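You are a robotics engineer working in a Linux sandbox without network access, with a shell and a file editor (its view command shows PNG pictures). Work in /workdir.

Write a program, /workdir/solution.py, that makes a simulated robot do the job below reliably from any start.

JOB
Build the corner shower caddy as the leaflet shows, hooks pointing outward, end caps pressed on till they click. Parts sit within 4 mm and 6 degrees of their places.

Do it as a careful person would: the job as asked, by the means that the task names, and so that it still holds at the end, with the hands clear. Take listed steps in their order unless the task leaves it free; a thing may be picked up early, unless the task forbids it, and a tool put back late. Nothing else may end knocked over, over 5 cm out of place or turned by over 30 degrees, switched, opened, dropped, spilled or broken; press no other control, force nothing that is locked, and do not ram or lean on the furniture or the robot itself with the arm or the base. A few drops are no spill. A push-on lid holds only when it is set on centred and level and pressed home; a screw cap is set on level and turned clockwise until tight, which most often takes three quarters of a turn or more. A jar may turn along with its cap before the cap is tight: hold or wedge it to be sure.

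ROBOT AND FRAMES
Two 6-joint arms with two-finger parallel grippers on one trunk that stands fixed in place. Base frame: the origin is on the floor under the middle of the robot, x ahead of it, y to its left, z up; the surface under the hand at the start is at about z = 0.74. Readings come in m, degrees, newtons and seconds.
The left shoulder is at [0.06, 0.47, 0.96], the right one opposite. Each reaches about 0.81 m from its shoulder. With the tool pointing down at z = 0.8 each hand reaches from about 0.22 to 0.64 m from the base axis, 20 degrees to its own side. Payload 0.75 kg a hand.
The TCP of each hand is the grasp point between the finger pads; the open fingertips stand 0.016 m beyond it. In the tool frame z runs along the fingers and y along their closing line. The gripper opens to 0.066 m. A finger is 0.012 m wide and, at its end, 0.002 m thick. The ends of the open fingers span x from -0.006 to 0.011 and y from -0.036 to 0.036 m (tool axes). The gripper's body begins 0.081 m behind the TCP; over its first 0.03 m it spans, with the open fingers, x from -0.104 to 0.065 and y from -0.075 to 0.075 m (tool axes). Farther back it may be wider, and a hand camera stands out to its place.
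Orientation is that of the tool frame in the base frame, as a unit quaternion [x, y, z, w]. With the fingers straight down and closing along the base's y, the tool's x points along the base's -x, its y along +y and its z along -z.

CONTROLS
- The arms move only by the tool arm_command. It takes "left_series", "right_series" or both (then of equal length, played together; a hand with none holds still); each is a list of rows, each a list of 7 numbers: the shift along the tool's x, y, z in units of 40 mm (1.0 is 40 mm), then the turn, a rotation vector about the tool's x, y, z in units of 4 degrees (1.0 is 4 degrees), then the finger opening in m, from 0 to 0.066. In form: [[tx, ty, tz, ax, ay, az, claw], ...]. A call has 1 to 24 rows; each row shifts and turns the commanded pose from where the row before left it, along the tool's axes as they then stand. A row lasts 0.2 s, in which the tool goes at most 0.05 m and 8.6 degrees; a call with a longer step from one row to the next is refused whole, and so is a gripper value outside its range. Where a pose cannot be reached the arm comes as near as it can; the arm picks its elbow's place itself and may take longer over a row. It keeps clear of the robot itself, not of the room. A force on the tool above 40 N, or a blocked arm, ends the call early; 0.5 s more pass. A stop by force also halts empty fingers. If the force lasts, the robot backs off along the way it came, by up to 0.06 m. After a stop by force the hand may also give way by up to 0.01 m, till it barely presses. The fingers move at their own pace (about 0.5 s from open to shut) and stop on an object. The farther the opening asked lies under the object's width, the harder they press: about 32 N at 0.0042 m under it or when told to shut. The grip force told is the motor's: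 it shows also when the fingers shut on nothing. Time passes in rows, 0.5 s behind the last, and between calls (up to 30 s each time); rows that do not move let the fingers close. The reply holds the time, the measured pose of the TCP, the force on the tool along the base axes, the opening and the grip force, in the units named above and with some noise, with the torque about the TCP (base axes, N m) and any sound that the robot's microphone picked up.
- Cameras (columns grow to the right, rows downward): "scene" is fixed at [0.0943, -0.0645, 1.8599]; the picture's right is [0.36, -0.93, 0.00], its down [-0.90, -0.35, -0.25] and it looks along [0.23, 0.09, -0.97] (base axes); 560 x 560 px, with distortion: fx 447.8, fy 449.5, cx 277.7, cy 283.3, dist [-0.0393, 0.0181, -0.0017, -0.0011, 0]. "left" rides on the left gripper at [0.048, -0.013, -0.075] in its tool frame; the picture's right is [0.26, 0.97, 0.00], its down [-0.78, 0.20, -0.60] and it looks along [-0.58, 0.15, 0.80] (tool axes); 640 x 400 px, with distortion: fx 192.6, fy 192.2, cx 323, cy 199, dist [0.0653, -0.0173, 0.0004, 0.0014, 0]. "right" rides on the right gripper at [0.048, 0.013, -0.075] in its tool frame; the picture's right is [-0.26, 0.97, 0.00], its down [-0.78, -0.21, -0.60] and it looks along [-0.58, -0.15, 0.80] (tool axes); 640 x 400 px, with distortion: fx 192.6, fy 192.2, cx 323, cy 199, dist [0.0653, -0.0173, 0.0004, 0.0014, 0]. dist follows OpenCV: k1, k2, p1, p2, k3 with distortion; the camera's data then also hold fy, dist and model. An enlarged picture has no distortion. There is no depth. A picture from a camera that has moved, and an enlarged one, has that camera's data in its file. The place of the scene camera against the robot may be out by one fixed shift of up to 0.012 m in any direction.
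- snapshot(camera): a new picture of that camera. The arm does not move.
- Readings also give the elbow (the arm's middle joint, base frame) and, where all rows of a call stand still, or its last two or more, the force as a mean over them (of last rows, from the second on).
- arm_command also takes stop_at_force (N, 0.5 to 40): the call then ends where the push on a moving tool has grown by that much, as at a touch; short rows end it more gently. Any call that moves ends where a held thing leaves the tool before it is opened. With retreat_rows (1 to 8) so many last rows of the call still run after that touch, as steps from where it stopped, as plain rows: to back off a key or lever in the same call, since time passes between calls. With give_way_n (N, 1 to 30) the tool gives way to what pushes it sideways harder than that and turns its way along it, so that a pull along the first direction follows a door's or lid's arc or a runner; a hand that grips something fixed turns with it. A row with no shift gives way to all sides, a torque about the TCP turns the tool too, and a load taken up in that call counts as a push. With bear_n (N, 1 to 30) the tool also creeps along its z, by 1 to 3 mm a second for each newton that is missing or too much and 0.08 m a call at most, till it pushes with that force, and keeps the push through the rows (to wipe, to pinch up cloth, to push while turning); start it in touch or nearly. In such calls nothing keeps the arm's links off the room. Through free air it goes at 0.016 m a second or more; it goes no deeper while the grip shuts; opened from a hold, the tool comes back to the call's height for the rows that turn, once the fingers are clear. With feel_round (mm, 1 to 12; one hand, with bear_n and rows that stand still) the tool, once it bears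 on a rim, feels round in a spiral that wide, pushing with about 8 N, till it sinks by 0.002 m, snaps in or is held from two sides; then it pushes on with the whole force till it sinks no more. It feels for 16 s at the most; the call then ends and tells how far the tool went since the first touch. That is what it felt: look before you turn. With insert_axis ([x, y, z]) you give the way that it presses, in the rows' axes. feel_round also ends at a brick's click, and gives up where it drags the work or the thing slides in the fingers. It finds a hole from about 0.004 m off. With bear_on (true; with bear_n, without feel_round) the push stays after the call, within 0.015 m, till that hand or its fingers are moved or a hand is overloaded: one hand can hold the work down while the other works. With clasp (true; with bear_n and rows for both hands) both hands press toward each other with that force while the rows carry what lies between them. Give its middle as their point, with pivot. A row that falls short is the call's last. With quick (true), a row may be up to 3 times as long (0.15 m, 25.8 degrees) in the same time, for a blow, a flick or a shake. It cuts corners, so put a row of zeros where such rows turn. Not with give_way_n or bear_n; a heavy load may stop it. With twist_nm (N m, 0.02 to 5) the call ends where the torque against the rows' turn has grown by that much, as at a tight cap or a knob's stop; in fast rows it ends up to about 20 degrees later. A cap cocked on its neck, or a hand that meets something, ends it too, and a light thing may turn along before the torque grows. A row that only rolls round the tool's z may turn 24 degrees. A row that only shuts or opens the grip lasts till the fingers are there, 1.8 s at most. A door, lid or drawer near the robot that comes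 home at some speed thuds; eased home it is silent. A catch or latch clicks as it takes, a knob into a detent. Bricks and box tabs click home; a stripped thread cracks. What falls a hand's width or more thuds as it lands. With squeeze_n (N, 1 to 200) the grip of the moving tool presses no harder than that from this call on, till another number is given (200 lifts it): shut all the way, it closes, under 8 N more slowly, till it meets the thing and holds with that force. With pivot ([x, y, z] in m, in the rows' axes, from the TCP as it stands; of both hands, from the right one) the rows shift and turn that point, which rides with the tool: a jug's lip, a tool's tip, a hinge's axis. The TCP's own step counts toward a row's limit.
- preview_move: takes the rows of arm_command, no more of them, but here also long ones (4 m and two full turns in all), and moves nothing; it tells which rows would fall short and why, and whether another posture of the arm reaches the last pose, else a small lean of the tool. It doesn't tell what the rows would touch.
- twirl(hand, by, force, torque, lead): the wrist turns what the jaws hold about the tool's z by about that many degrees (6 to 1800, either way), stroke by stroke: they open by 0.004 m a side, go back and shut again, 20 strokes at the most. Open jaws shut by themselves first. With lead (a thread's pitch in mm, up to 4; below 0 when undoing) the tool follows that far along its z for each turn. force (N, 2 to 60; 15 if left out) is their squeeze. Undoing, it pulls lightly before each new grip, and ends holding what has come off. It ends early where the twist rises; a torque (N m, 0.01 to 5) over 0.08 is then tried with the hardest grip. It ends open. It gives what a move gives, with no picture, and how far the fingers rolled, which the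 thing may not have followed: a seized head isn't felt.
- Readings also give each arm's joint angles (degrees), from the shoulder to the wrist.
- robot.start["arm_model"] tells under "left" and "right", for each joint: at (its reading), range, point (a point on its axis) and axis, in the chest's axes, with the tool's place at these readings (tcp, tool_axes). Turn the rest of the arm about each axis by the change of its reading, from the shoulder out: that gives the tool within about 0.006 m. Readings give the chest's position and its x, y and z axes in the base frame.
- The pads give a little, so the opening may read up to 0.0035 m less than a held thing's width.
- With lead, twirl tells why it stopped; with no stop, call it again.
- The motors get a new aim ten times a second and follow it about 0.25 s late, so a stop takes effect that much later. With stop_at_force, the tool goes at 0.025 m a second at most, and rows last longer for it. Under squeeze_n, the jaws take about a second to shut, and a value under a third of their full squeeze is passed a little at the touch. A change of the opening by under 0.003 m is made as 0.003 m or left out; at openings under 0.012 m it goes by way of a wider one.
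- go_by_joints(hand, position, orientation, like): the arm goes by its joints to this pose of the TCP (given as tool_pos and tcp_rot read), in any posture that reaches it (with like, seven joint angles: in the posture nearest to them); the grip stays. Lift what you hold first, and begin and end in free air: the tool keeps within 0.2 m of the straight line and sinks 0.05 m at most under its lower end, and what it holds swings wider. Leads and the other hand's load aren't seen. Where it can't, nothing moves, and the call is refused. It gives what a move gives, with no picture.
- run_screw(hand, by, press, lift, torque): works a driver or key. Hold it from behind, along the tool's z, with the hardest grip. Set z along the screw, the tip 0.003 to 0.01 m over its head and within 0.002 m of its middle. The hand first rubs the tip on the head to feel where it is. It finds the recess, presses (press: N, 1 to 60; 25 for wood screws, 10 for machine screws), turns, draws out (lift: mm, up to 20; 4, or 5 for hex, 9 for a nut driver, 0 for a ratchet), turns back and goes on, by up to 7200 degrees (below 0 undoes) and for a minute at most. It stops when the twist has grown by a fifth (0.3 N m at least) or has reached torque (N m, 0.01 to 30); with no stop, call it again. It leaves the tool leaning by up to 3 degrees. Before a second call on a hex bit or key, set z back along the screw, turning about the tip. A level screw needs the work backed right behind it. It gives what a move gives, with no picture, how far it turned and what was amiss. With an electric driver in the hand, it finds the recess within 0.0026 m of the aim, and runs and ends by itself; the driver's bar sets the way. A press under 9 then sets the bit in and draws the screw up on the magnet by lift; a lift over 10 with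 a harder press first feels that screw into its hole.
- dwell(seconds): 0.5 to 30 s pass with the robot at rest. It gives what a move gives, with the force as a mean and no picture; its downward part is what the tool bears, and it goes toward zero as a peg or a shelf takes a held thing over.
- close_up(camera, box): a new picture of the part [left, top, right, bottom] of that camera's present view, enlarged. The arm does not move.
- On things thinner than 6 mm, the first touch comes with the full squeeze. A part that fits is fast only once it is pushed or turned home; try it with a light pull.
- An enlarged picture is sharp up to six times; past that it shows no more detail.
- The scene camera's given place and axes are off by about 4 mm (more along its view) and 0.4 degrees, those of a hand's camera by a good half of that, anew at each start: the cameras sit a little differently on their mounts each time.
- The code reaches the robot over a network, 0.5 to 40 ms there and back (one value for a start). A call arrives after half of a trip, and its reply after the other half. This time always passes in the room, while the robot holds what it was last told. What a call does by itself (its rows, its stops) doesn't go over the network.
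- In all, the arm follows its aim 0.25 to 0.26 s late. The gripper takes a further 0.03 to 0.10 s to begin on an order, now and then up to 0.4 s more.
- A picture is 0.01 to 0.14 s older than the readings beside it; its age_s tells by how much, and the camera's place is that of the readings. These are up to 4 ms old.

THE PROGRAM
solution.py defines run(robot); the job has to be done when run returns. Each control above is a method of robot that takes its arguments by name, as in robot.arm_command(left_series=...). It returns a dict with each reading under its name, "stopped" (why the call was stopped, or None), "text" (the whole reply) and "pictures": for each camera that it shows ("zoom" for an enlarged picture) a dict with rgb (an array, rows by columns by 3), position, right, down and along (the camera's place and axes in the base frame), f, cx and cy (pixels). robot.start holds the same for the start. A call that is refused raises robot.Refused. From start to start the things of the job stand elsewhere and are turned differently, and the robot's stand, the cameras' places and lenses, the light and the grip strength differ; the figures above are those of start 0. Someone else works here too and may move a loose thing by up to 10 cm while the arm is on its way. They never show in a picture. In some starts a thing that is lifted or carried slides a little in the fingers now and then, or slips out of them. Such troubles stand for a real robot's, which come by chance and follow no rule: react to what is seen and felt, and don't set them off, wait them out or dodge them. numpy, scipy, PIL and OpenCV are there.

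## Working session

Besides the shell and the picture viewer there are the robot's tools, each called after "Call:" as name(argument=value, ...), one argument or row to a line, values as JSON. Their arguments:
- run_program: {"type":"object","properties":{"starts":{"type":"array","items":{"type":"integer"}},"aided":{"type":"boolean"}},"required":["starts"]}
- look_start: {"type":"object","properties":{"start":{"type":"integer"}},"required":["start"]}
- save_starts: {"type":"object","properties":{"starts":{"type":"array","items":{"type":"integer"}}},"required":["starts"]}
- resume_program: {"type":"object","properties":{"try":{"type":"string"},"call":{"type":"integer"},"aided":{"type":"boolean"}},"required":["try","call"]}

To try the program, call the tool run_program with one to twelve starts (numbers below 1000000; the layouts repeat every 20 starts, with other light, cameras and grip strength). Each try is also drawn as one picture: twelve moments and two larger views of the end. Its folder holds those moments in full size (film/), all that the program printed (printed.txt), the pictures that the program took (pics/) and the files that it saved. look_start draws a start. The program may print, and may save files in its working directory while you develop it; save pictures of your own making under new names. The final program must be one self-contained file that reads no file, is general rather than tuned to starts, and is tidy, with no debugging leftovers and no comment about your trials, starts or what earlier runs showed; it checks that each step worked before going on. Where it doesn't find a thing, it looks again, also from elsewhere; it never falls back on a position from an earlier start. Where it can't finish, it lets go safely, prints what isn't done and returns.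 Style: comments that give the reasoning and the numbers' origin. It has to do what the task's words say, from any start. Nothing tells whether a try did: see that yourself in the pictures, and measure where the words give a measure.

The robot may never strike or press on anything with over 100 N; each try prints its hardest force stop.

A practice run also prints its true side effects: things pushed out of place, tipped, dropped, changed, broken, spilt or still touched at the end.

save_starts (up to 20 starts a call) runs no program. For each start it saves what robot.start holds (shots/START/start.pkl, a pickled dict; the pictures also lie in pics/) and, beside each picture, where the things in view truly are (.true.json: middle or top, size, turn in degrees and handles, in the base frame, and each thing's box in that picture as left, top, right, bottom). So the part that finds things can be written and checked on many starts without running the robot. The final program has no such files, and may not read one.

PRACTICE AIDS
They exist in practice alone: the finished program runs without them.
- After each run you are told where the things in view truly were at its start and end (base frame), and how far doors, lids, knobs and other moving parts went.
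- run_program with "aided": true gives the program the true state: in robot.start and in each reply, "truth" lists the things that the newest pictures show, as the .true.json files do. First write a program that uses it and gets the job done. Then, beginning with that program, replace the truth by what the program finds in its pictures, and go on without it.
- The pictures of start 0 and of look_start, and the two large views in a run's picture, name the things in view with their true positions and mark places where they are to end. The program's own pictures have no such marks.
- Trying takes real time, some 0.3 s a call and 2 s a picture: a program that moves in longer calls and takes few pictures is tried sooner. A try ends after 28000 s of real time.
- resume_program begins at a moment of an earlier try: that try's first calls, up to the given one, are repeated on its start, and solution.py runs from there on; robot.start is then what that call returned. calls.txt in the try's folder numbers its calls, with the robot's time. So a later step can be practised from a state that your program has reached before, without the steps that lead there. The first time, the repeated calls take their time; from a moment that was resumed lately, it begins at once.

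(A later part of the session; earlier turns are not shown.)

```bash
cd /workdir && ls && wc -l dev/s*.py && cat build.py && cat dev/s5_world.py
```

```text
backup
build.py
data
dev
lg.sh
mont.py
pics
replay.py
runs
shots
solution.py
start0
tab.py
   180 dev/s1_geom.py
   151 dev/s2_parts.py
   354 dev/s3_vision.py
   199 dev/s4_arm.py
   621 dev/s5_world.py
   723 dev/s6_task.py
    24 dev/seq.py
    11 dev/slips.py
     5 dev/sub.py
  2268 total
import sys;sys.path.insert(0,'/workdir/dev')
import harness
text=harness.source()
if sys.argv[1:]==['final']:
    text=''.join(l for l in text.splitlines(True) if not l.rstrip().endswith('#D'))
    assert 'dev.' not in text
    compile(text,'solution.py','exec');open('/workdir/solution.py','w').write(text)
else:
    compile(text,'x','exec');open('/workdir/dev/frozen.py','w').write(text);open('/workdir/solution.py','w').write(open('/workdir/dev/wrapper.py').read())


# ---------------------------------------------------------------------------
# The table top: what lies where, as the cameras on the hands tell it
# ---------------------------------------------------------------------------

class Thing(Body):
    """A part of the kit or a holder. It looks the same after a turn by its period (0: any turn)."""

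    def __init__(self, estimate, name, solids, period=360):
        super().__init__(estimate, solids)
        self.name, self.period, self.colour = name, period, solids[0].colour
        self.cloud = surface(solids, 4)
        self.middle, self.size = self.cloud.mean(0), np.cbrt(np.ptp(self.cloud, 0).prod())
        self.height = max(solid.vertices[:, 2].max() for solid in solids) / MM
        self.likenesses = [turn("z", angle) for angle in range(0, 360, period or 15)]
        self.known = self.fallen = False
        self.seats = []  # (parent, pose) where it was last taken from and was to go
        self.loosen(np.zeros(6))

    @property
    def bottom(self):
        return apply(self.T, self.cloud)[:, 2].min()

    def loosen(self, sigma):
        """A thing's doubt is given along the room's axes, however it lies."""
        R = np.kron(np.eye(2), self.T[:3, :3])
        self.estimate.cov[self.slot, self.slot] += R.T @ np.diag(sigma ** 2 + 1e-12) @ R

    def rests(self, lean=25):
        """The ways it can stand or lie, upright first: on a face of its hull from which such a lean lifts its middle."""
        hull, found = ConvexHull(np.concatenate([solid.vertices for solid in self.solids]) - self.middle), []
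        leans = np.array([(turn("z", angle) @ turn("x", lean))[:3, 2] for angle in range(0, 360, 30)])
        for *down, depth in sorted(hull.equations, key=lambda plane: (plane[2] > -0.999, -plane[3])):
            if any(apply(turned, down) @ rest[2, :3] < -0.8 for rest in found for turned in self.likenesses):
                continue
            R = Rotation.align_vectors([-UP], [down])[0].as_matrix()
            steady = (hull.points @ R.T @ leans.T).min(0).max() < depth + 0.1 * MM
            twin = self.name == "soap" and down[2] > 0.5  # it is the same both ways up
            if steady and not twin and (depth > -0.04 or not found):
                found.append(pose(-depth * UP - R @ self.middle, R))
        return found


def deviation(thing, T, goal):
    """How far a thing at T is from a goal: sideways and up or down in mm, and its lean and turn in degrees."""
    error = inv(goal) @ T
    return np.abs([length(error[:2, 3]) / MM, error[2, 3] / MM, tilt_of(error),
                   wrap(yaw_of(error), thing.period) if thing.period else 0.0])


def aimed(point, heading, tilt):
    """The tool at a point, its fingers leaning from straight down towards the heading by the tilt.
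    The camera is then behind and under the fingers."""
    return pose(point) @ turn("z", heading) @ turn("y", 180 - tilt)


def room(obstacles, points, most=25.0):
    """The gap (mm) between these points and the obstacles or the table."""
    gap = obstacles.query(points, distance_upper_bound=most * MM)[0].min()
    return min(gap / MM, (points[:, 2].min() - TABLE_Z) / MM, most)


def outline(view, bodies, colour=None):
    """A mask of the pixels that the bodies cover, or only their parts that have about the given colour."""
    mask = np.zeros(view.valid.shape, np.uint8)
    for body in bodies:
        T = inv(view.T) @ body.T
        for solid in body.solids:
            corners = apply(T, solid.vertices)
            corners = view.pixels(corners[corners[:, 2] > 2 * MM])
            if len(corners) > 2 and (colour is None or length(tone(solid.colour) - tone(colour)) < 0.55):
                cv2.fillConvexPoly(mask, cv2.convexHull(np.round(corners).astype(np.int32)), 1)
    return mask > 0


def resemblance(contrast, colour):
    """0 to 1: how well tones, taken against that of the table, suit a colour."""
    weight = np.array([0.5, 1, 1])  # brightness changes with the light, hue much less
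    wanted = (tone(0.9 * np.array(colour)) - tone(TABLE_COLOUR)) * weight
    return np.clip(1.2 - length(contrast * weight - wanted) ** 2 / (0.7 * wanted @ wanted), 0, 1)


CELL = 0.004
PLAN = np.stack(np.meshgrid(np.arange(0.15, 0.8, CELL), np.arange(-0.68, 0.68, CELL), [TABLE_Z],
                            indexing="ij"), -1)[:, :, 0]


def stencil(points):
    """The cells inside the outline round these points, in a patch that has the origin in its middle."""
    cells = np.round(points[:, 1::-1] / CELL).astype(np.int32)
    reach = np.abs(cells).max() + 4
    return cv2.fillConvexPoly(np.zeros((2 * reach + 1,) * 2, np.uint8), cv2.convexHull(cells + reach), 1)


def footprint(points, margin):
    """The cells of the table's plan within a margin (mm) of the outline round these points."""
    outside = np.ones(PLAN.shape[:2], np.uint8)
    cells = np.round((points - PLAN[0, 0])[:, 1::-1] / CELL).astype(np.int32)
    cv2.fillConvexPoly(outside, cv2.convexHull(cells), 0)
    return cv2.distanceTransform(outside, cv2.DIST_L2, 5) * CELL <= margin * MM


class Bench:
    def __init__(self, robot):
        self.robot, self.estimate, self.things = robot, Estimate(), []
        self.left, self.right = self.arms = [Arm(robot, side, self.estimate) for side in ("left", "right")]
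        self.hook_shelf = self.add("hook shelf", hook_shelf_solids())
        self.soap_shelf = self.add("soap shelf", soap_shelf_solids())
        self.base = self.add("base", base_solids())
        self.soap_pan = self.add("soap pan", pan_solids(85, 20, BLUE), 180)
        self.drip_pan = self.add("drip pan", pan_solids(110, 22, BLACK), 180)
        self.pot = self.add("brush pot", pot_solids(), 0)
        self.soap = self.add("soap", soap_solids(), 180)
        self.grid = self.add("drain grid", grid_solids(), 180)
        self.board = self.add("board", board_solids())
        self.rack = self.add("rack", rack_solids(), 180)
        self.hooks = [self.add("hook", hook_solids()) for _ in range(2)]
        self.caps = [self.add("end cap", cap_solids(), 0) for _ in range(3)]
        self.long_legs = [self.add("long leg", leg_solids(LONG_LEG), 0) for _ in range(3)]
        self.short_legs = [self.add("short leg", leg_solids(SHORT_LEG), 0) for _ in range(3)]
        self.legs, self.holders = self.long_legs + self.short_legs, [self.board, self.rack]
        self.trays = [self.base, self.hook_shelf, self.soap_shelf]
        for thing, place in zip(self.hooks + self.caps, BOARD_HOOKS + BOARD_CAPS):
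            thing.put(self.board, place, spread(1, 0.3, 0.5, 2))
        self.table, self.table_tone, self.leads = np.zeros(PLAN.shape[:2], bool), {}, []

    def add(self, *description):
        self.things.append(Thing(self.estimate, *description))
        return self.things[-1]

    def known(self):
        return [thing for thing in self.things if thing.known]

    def standing(self):
        return [thing for thing in self.known() if not any(thing.rides_on(arm.hand) for arm in self.arms)]

    def other(self, arm):
        return self.left if arm is self.right else self.right

    def photo(self, arm):
        return View(self.robot.snapshot(camera=arm.side)["pictures"][arm.side], arm.camera)

    def close_up(self, arm, points, margin=12.0):
        """An enlarged picture that takes in these points and a margin (mm) round them."""
        lens = self.robot.start["pictures"][arm.side]
        size = np.array(lens["rgb"].shape[1::-1])
        points = apply(inv(arm.camera.T), points)
        depth = np.maximum(points[:, 2:], 0.03)
        pixels = np.clip(points[:, :2] / depth * lens["f"] + [lens["cx"], lens["cy"]], 0, size)
        rim = margin * MM * lens["f"] / np.median(depth)
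        # Pictures are sharp up to six times.
        box = size * np.clip(np.max((np.ptp(pixels, 0) + 2 * rim) / size), 1 / 5, 0.8)
        corner = np.clip((pixels.min(0) + pixels.max(0) - box) / 2, 0, size - box)
        reply = self.robot.close_up(camera=arm.side, box=np.round(np.r_[corner, corner + box]).astype(int).tolist())
        return View(reply["pictures"]["zoom"], arm.camera)

    def scenery(self, view):
        """All the known bodies that may show in a view."""
        return (self.known() + [arm.fingers for arm in self.arms]
                + [arm.hand for arm in self.arms if arm.camera is not view.camera])

    def sights(self, views, wanted):
        return [(view, list(wanted), self.scenery(view)) for view in views]

    def support(self, views, things):
        """For each thing: the share of its expected edges that the views bear out, and their number."""
        found, count = sum(Lines(*sight, spacing=4.0).support() for sight in self.sights(views, things))
        return found / np.maximum(count, 1), count

    def agreement(self, views, *groups):
        """The share of a group's edges that is borne out; for several groups, the mean over those in view."""
        found, count = np.transpose([(share @ count, count.sum())
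                                     for share, count in (self.support(views, group) for group in groups if group)])
        return np.average(found / (count + 4), weights=np.clip(count / 60, 0.01, 1))

    def match(self, views, wanted, *judged, reaches=(5, 2.5, 1.2), enough=0.78):
        """Fit the wanted things. While the judged ones agree badly, search for a better fit,
        by turns far and wide and close round the best so far."""
        sights, start = self.sights(views, wanted), self.estimate.save()
        self.estimate.fit(sights, reaches)
        most, best = self.agreement(views, *judged), self.estimate.save()
        history = [most]  #D
        for boldness, farthest in ((1.2, np.inf), (2, 3), (2.2, np.inf), (2, 5), (2, 2)):
            if most > enough or (most < 0.3 and farthest < np.inf):
                continue
            self.estimate.restore(start)
            self.estimate.state = (start if farthest == np.inf else best)[0].copy()
            guess = self.estimate.search(sights, boldness, farthest)
            self.estimate.restore(start)
            self.estimate.fit(sights, reaches, guess)
            agreement = self.agreement(views, *judged)
            history.append(agreement)  #D
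            if agreement > most:
                most, best = agreement, self.estimate.save()
        self.estimate.restore(best)
        # A poor fit may be a false one, so it leaves much of the doubt.
        self.estimate.cov += np.clip((0.85 - most) / 0.4, 0, 1) ** 2 * (start[1] - best[1])
        dev.note('   match', [getattr(t, 'name', 0) for t in judged[0]][:2], np.array(history))  #D
        return most

    def plan_view(self, view, image, height):
        """An image redrawn as seen from above, true to scale at a height over the table."""
        points = apply(inv(view.T), PLAN + height * UP)
        pixels = np.where(points[..., 2:] > 0.05, np.clip(view.pixels(points), -9, 9999), -9)
        return cv2.remap(image.astype(np.float32), pixels.astype(np.float32), None, cv2.INTER_LINEAR)

    @staticmethod
    def well_seen(view, points):
        """Near enough, and seen steeply enough, to tell the small parts apart."""
        rays = view.T[:3, 3] - points
        return (length(rays) < 0.52) & (unit(rays)[..., 2] > 0.6)

    def contrast(self, view):
        """Each pixel's tone against that of the bare table, and which pixels nothing known covers."""
        free = view.valid & ~outline(view, self.scenery(view))
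        tones = tone(view.slopes(0.8)[0])
        middle = (np.abs(PLAN[..., 0] - 0.48) < 0.16) & (np.abs(PLAN[..., 1]) < 0.55)
        middle &= self.plan_view(view, free, 0) > 0.99
        if middle.sum() * CELL ** 2 > 0.04:  # a close-up shows too little of the table
            self.table_tone[view.camera] = np.median(self.plan_view(view, tones, 0)[middle], 0)
        return tones - self.table_tone.get(view.camera, tone(TABLE_COLOUR)), free

    def table_top(self):
        """The cells within the outline round all the bare table seen so far."""
        bare = cv2.morphologyEx(self.table.astype(np.uint8), cv2.MORPH_OPEN, np.ones((7, 7))) > 0
        return footprint(PLAN[bare], 10) if bare.any() else bare

    def guesses(self, thing, view):
        """Patches on the table with the thing's colour and outline, and for each the poses that would suit it."""
        contrast, free = self.contrast(view)
        plan = self.plan_view(view, resemblance(contrast, thing.colour) * free, np.median(thing.cloud[:, 2]))
        near, found = self.well_seen(view, PLAN) & self.table_top(), []
        for T in (turn("z", yaw) for yaw in range(0, thing.period or 1, 12)):
            shape = stencil(apply(T, thing.cloud)).astype(np.float32)
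            border = cv2.dilate(shape, np.ones((7, 7))) - shape
            response = cv2.filter2D(plan, -1, shape / shape.sum() - 0.7 * border / border.sum(),
                                    borderType=cv2.BORDER_CONSTANT)
            peaks = near & (response > 0.25) & (response == cv2.dilate(response, np.ones((15, 15))))
            found += [(value, pose(point) @ T) for value, point in zip(response[peaks], PLAN[peaks])]
        found.sort(key=lambda guess: -guess[0])
        patches, extent = [], max(0.05, 0.8 * length(thing.cloud[:, :2]).max())
        for T in (T for value, T in found if value > 0.5 * found[0][0]):
            patch = next((patch for patch in patches if length(T[:3, 3] - patch[0][:3, 3]) < extent), None)
            if patch is None:
                patches.append([T])
            elif len(patch) < 5 and all(deviation(thing, T, other)[2:].max() > 35 for other in patch):
                patch.append(T)
        dev.note('  guesses', thing.name, found and found[0][0], [(p[0][:2, 3], [round(yaw_of(T)) for T in p]) for p in patches[:3]])  #D
        return patches[:3]

    def group(self, thing):
        """A thing and all that stands on it."""
        return [other for other in self.things if other.rides_on(thing)]

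    def lose(self, thing):
        """A thing is not where it should be. That is still the first place to look for it."""
        thing.put(None, thing.T, np.zeros(6))
        thing.fallen = thing not in (*self.holders, self.base)
        thing.seats = [(parent, T) for parent, T in thing.seats if parent and length((T - thing.T)[:2, 3]) < 0.05]
< truncated lines 295-399 >
...eros((2, len(shifts)))
            for view, patch in zip(views, patches):
                lines = Lines(view, [thing], spacing=8.0, probe=2.5)
                covered = 8 * np.argwhere(outline(view, [thing], thing.colour)[::8, ::8].T)
                if len(lines.points) and len(covered):
                    moves = shifts @ view.T[:3, :2] * lines.scale / MM
                    edges += lines.score(lines.pixels[:, None] + moves, 4.5) / np.sqrt(len(lines.points))
                    filling += cv2.remap(patch, np.float32(covered[:, None] + moves), None, cv2.INTER_NEAREST).sum(0)
            scores = edges * np.maximum(filling, 1)
            # Where the pictures leave it open, a thing more likely rests than leans.
            steady = max(rest[2, :3] @ T[2, :3] for rest in rests)
            return scores.max() * (1 + 0.1 * steady ** 60), pose(shifts[scores.argmax()]) @ T

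        found, best = [rated(thrown(rests[trial % len(rests)])) for trial in range(1600)], []
        for degrees in (0, 8, 4):
            found += [rated(leant(T, degrees)) for T in best for _ in range(15)]
            best = []
            for _, T in sorted(found, key=lambda guess: -guess[0]):
                if len(best) < 12 and all(deviation(thing, T, other)[2:].max() > 15 for other in best):
                    best.append(T)
        return best[:6]

    def find_fallen(self, thing, arm, view):
        """A thing that has fallen may lie anyhow, and on anything. It takes a view from each hand to tell
        where and how. The second one also tells how far along the first line of sight the thing is."""
        other, size = self.other(arm), length(thing.cloud - thing.middle).max()
        for point in self.stray_patches(thing, view)[:2]:
            self.stand_by(other, point)
            self.contrast(self.locate(other))
            line = point + np.linspace(0.1, 1.3, 25)[:, None] * size * unit(view.T[:3, 3] - point)
            views = [self.close_up(each, line[:12], 1.3 * size / MM) for each in (arm, other)]
            dev.snap(self, 'pair', (thing, views, line, dev.truth))  #D
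            if self.make_out(thing, views, line):
                return self.mark_known(thing)

    def make_out(self, thing, views, line):
        eye = views[0].T
        self.match(views, self.known(), self.standing())
        line = apply(views[0].T @ inv(eye), line)
        start, fits, seen = self.estimate.save(), [], apply(inv(views[1].T), line)
        blur = thing.size / 3 * views[1].f / seen[0, 2]
        patch = cv2.GaussianBlur(self.silhouette(thing, views[1], line[5]) + 1, (0, 0), blur)
        along = cv2.remap(patch, np.float32(views[1].pixels(seen[None])), None, cv2.INTER_LINEAR)
        point = line[np.argmax(along - np.linspace(0, 0.7, len(line)) ** 2)]  # low down is likelier
        for T in self.tumbles(thing, views, point):
            self.estimate.restore(start)
            thing.put(None, T, spread(10, 10, 10, 10))
            self.estimate.fit(self.sights(views, [thing]), (5, 4, 2.5, 1.2))
            (share,), (count,) = self.support(views, [thing])
            fits.append(((share - 0.5) * np.sqrt(count), self.estimate.save()))
        self.estimate.restore(max(fits, key=lambda fit: fit[0])[1])
        thing.loosen(spread(2, 2, 4, 4))
        agreement = self.match(views, self.known() + [thing], [thing])
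        dev.note('   FALLEN', thing.name, agreement, thing.T[:3, 3], round(tilt_of(thing.T)), np.array([f[0] for f in fits]), (point[2] - TABLE_Z) / MM)  #D
        dev.show(views, [thing], self, 'fallen')  #D
        dev.compare(self, [thing])  #D
        # A small thing fits many a blob, or itself the wrong way round.
        if agreement > (0.81 if thing in self.hooks + self.caps else 0.66) and thing.bottom > TABLE_Z - 0.005:
            return True
        self.estimate.restore(start)
        return False

    def locate(self, arm):
        """Take a wide picture and work out from the known things where the hand truly is."""
        view, landmarks = self.photo(arm), self.standing()
        self.age()
        start = self.estimate.save()
        if landmarks and self.match([view], landmarks, landmarks, reaches=(7, 4, 2), enough=0.7) < 0.45:
            self.estimate.restore(start)
        any(t.fallen for t in self.missing()) and dev.snap(self, 'wide', (view, arm, self.missing(), dev.truth))  #D
        return view

    def inspect(self, thing, arms, more=np.zeros((0, 3)), others=()):
        """Take close looks at a thing, and at some more points, from these hands, and fit all that
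        shows. The thing counts as much as all the given others. Returns the views."""
        views = [self.close_up(arm, np.r_[apply(thing.T, thing.cloud[::5]), more]) for arm in arms]
        self.age()
        dev.snap(self, 'look', (views, thing))  #D
        self.match(views, self.known(), [thing], [other for other in others if other is not thing], enough=0.72)
        return views

    def age(self):
        """Nothing is taken to stand quite still between two looks."""
        for thing in self.standing():
            thing.loosen(spread(0.1, 0.05, 0.05, 0.1) if thing.parent else spread(0.4, 0, 0, 0.2))

    def retire(self, arm):
        """Draw the hand back to its own side, high over the table."""
        side = np.sign(arm.shoulder[1])
        T = aimed((0.34, side * 0.33, 1.03), -side * 27, 15)
        if length(T[:3, 3] - arm.hand.T[:3, 3]) > 0.04:
            self.travel(arm, T, may_ask=False)

    def stand_by(self, arm, point):
        """Keep out of the other hand's way, looking at its work from the side, and from farther off if need be."""
        obstacles, cloud = self.obstacles(), np.r_[HAND_CLOUD, finger_cloud(0)]
        posts = [aimed(point + 0.02 * UP, arm.bearing(point) - swing * np.sign(arm.shoulder[1]), 48) @ shift(-10, 0, -back)
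                 for back in range(300, 551, 50) for swing in (27, 0)]
        T = next((T for T in posts if arm.ease(T) > -8 and room(obstacles, apply(T, cloud)) > 15), posts[0])
        if length(T[:3, 3] - arm.hand.T[:3, 3]) > 0.04:
            self.travel(arm, T, opening=0)

    def glance(self, point, tilt=None, heading=None):
        """Look at a point from a third of a metre with the nearer hand, the more slantwise the farther
        off it is. Shut fingers leave the most of the picture free. Returns the arm and its view."""
        point = np.clip(point, [0.24, -0.56, TABLE_Z], [0.72, 0.56, TABLE_Z + 0.2])  # within both arms' reach
        arm = min(self.arms, key=lambda arm: (arm.held is not None, length(point - arm.shoulder)))
        tilt = tilt or np.clip(75 * (length((point - arm.shoulder)[:2]) - 0.25), 0, 45)
        T = aimed(point, arm.bearing(point) if heading is None else heading, tilt) @ shift(10, 0, -300)
        obstacles = self.obstacles()
        while room(obstacles, apply(T, np.r_[HAND_CLOUD, finger_cloud(0)])) < 20:
            T = lifted(T, 20)
        if length(self.other(arm).hand.T[:2, 3] - T[:2, 3]) < 0.35:
            self.retire(self.other(arm))
        self.travel(arm, T, opening=0)
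        return arm, self.locate(arm)

    def scan(self, point):
        """Note where the table shows round a point, and look there for whatever is missing."""
        arm, view = self.glance(np.array(point))
        contrast, free = self.contrast(view)
        plain = free & (np.abs(contrast[..., 0]) < 0.3) & (length(contrast[..., 1:]) < 0.06)
        self.table |= (self.plan_view(view, plain, 0) > 0.7) & self.well_seen(view, PLAN)
        for thing in self.missing():
            if thing.seats and length(thing.T[:2, 3] - point[:2]) < 0.1:
                self.find_in_seat(thing, arm)
            # The seat in the base could be taken for the drip pan itself.
            if not thing.known and (self.base.known or thing is not self.drip_pan):
                self.find(thing, arm, view)
        dev.show([view], self.known(), self, 'survey')  #D
        fallen = [thing for thing in self.missing() if thing.fallen]
        if fallen:
            self.find_fallen(min(fallen, key=lambda thing: length(thing.T[:3, 3] - point)), arm, view)

    def missing(self):
        return [thing for thing in self.things if not thing.known and not thing.parent
                and (thing.fallen or thing not in self.legs)]

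    def seek(self):
        """Follow the leads, then go over the whole table from there outwards, till nothing is missing."""
        stops = [np.array([x, y, TABLE_Z]) for x in (0.3, 0.42, 0.55) for y in (0.48, 0.27, 0.06, -0.06, -0.27, -0.48)]
        first, followed = self.leads[0][1] if self.leads else stops[0], []
        while self.missing():
            leads = [point for thing, point in self.leads
                     if not thing.known and all(length(point - done) > 0.03 for done in followed)]
            if not leads and not stops:
                raise Mishap("cannot find the " + ", ".join(thing.name for thing in self.missing()))
            stops.sort(key=lambda stop: length(stop - first))
            followed.append(leads[0] if leads else stops.pop(0))
            # A little chance keeps a second search from taking the same pictures as the first.
            self.scan(followed[-1] + self.estimate.random.uniform(-0.015, 0.015, 3))
        self.leads.clear()

    def calibrate(self, arm):
        """The fingers are always in the same place, and so tell how the camera sits on its mount."""
        wide = View(self.robot.start["pictures"][arm.side], arm.camera)
        cloud = finger_cloud(arm.width)
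        ends = self.close_up(arm, apply(arm.hand.T, cloud[cloud[:, 2] > -0.02]), 4)
        for view, doubt in ((wide, 3), (wide, 3), (ends, 1.5)):
            arm.camera.loosen(spread(doubt, doubt, 0, 0))
            self.match([view], [arm.fingers], [arm.fingers], reaches=(5, 3, 1.5), enough=0.95)
            dev.note('  CAL', arm.side, self.agreement([view], [arm.fingers]), self.estimate.state[arm.camera.slot][:3] / MM)  #D
        arm.camera.loosen(spread(0.3, 0.3, 0.2, 0.2))

    def survey(self):
        for x, y in ((0.5, 0.31), (0.52, 0.02), (0.35, 0.15), (0.35, 0.45)):
            self.scan((x, y, TABLE_Z))
            self.scan((x, -y, TABLE_Z))
        self.seek()
        self.sort_legs()
        for thing in self.things:
            self.table |= footprint(apply(thing.T, thing.cloud), 8)

    def sort_legs(self):
        """Tell the long legs from the short ones by trying both shapes on each peg of the rack."""
        arm, _ = self.glance(self.rack.T[:3, 3] + 0.05 * UP, 30, 0)
        view = self.close_up(arm, apply(self.rack.T, [(x, 0, z) for x in (-0.135, 0.135) for z in (0, 0.134)]))
        self.match([view], self.known(), self.known())
        doubt, start = spread(1.5, 0.3, 0.5, 0), self.estimate.save()

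        def trial(leg, place):
            leg.put(self.rack, self.rack.T @ place, doubt)
            agreement = self.match([view], [leg], [leg], reaches=(4, 2), enough=0.0)
            self.estimate.restore(start)
            return agreement

        scores = np.array([[trial(self.long_legs[0], place), trial(self.short_legs[0], place)] for place in RACK_PLACES])
        dev.note('legs', scores.T)  #D
        if scores.max(1).min() < 0.55:
            self.lose(self.rack)
            raise Mishap("the legs are not where the rack should have them")
        for leg, number in zip(self.legs, np.argsort(scores[:, 1] - scores[:, 0])):
            leg.put(self.rack, self.rack.T @ RACK_PLACES[number], doubt)
            leg.known = True
        self.match([view], self.known(), self.legs, enough=0.0)
        dev.show([view], self.known(), self, 'legs')  #D
        dev.compare(self)  #D

    def forearm(self, arm, q):
        """Points along the axis of the forearm, which is 60 mm thick."""
        frames = arm.frames(q)
        return np.linspace(frames[2][:3, 3], frames[3][:3, 3], 16)

    def bulk(self, arm, T):
        """Clouds of points on an arm's hand and forearm, with its tool at T."""
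        forearm = self.forearm(arm, arm.joints_for(T))
        return [apply(T, np.r_[HAND_CLOUD, finger_cloud(arm.width)]),
                *(forearm + step for step in 0.03 * np.r_[np.eye(3), -np.eye(3)])]

    def obstacles(self, without=None, more=()):
        """A search tree over all that stands on the table, and over some more clouds of points."""
        clouds = [apply(thing.T, thing.cloud) for thing in self.standing() if thing is not without]
        return cKDTree(np.concatenate([np.zeros((0, 3)), *clouds, *more]))

    def travel(self, arm, T, opening=None, may_ask=True):
        """Rise, swing over at the least height that clears everything, and come down to T.
        If there is no such way, the other arm is asked to make room."""
        if arm.ease(T) < -8:
            raise Mishap(f"the {arm.side} arm cannot reach there")
        other, most, way = self.other(arm), -np.inf, None
        load = [apply(thing.T, thing.cloud) for thing in self.group(other.hand)]
        obstacles = self.obstacles(more=self.bulk(other, other.hand.T) + load)
        cloud = np.r_[HAND_CLOUD, finger_cloud(arm.width)[::3], finger_cloud(opening or arm.width)[::3]]
        if arm.held:
            cloud = np.r_[cloud, apply(inv(arm.hand.T) @ arm.held.T, arm.held.cloud[::4])]

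        def rise(start, height):
            top = pose(max(0.02, height - start[2, 3]) * UP) @ start
            inward = pose(0.01 * unit((arm.shoulder - start[:3, 3]) * [1, 1, 0]))
            for _ in range(15):
                if arm.joints_for(top)[2] < LOWEST[2]:
                    top = inward @ top
            return arm.line(start, top, 30)

        lowest = min(arm.hand.T[2, 3], T[2, 3])
        for height in np.arange(lowest, max(lowest + 0.01, 1.17), 0.025):
            up, down, least = rise(arm.hand.T, height), rise(T, height)[::-1], np.inf
            for q in np.linspace(up[-1], down[0], 2 + int(np.abs(up[-1] - down[0]).max() / 2.5)):
                least = min(least, room(obstacles, apply(arm.frames(q)[-1] @ arm.hand.offset, cloud)),
                            room(obstacles, self.forearm(arm, q), 60) - 30, arm.clearance(q))
                if least < most + 3:
                    break  # not worth the greater height
            else:
                most, way = least, [*up[1:], *down]
                via = height  #D
            if most > 19:
                break
        dev.note('  travel', arm.side, T[:3, 3], 'room', most, 'via', via, arm.joints_for(T).round())  #D
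        if most < 6 and may_ask:
            self.retire(other)
            return self.travel(arm, T, opening, may_ask=False)
        if most < 6:
            raise Mishap(f"no free way for the {arm.side} arm")
        arm.go(way, 24 if arm.held else 36, opening)
        # Sag and friction leave the hand up to 15 mm off.
        if length(arm.miss(T, PINCH[:3, 3])) > 30:
            raise arm.halted("did not get there")
```

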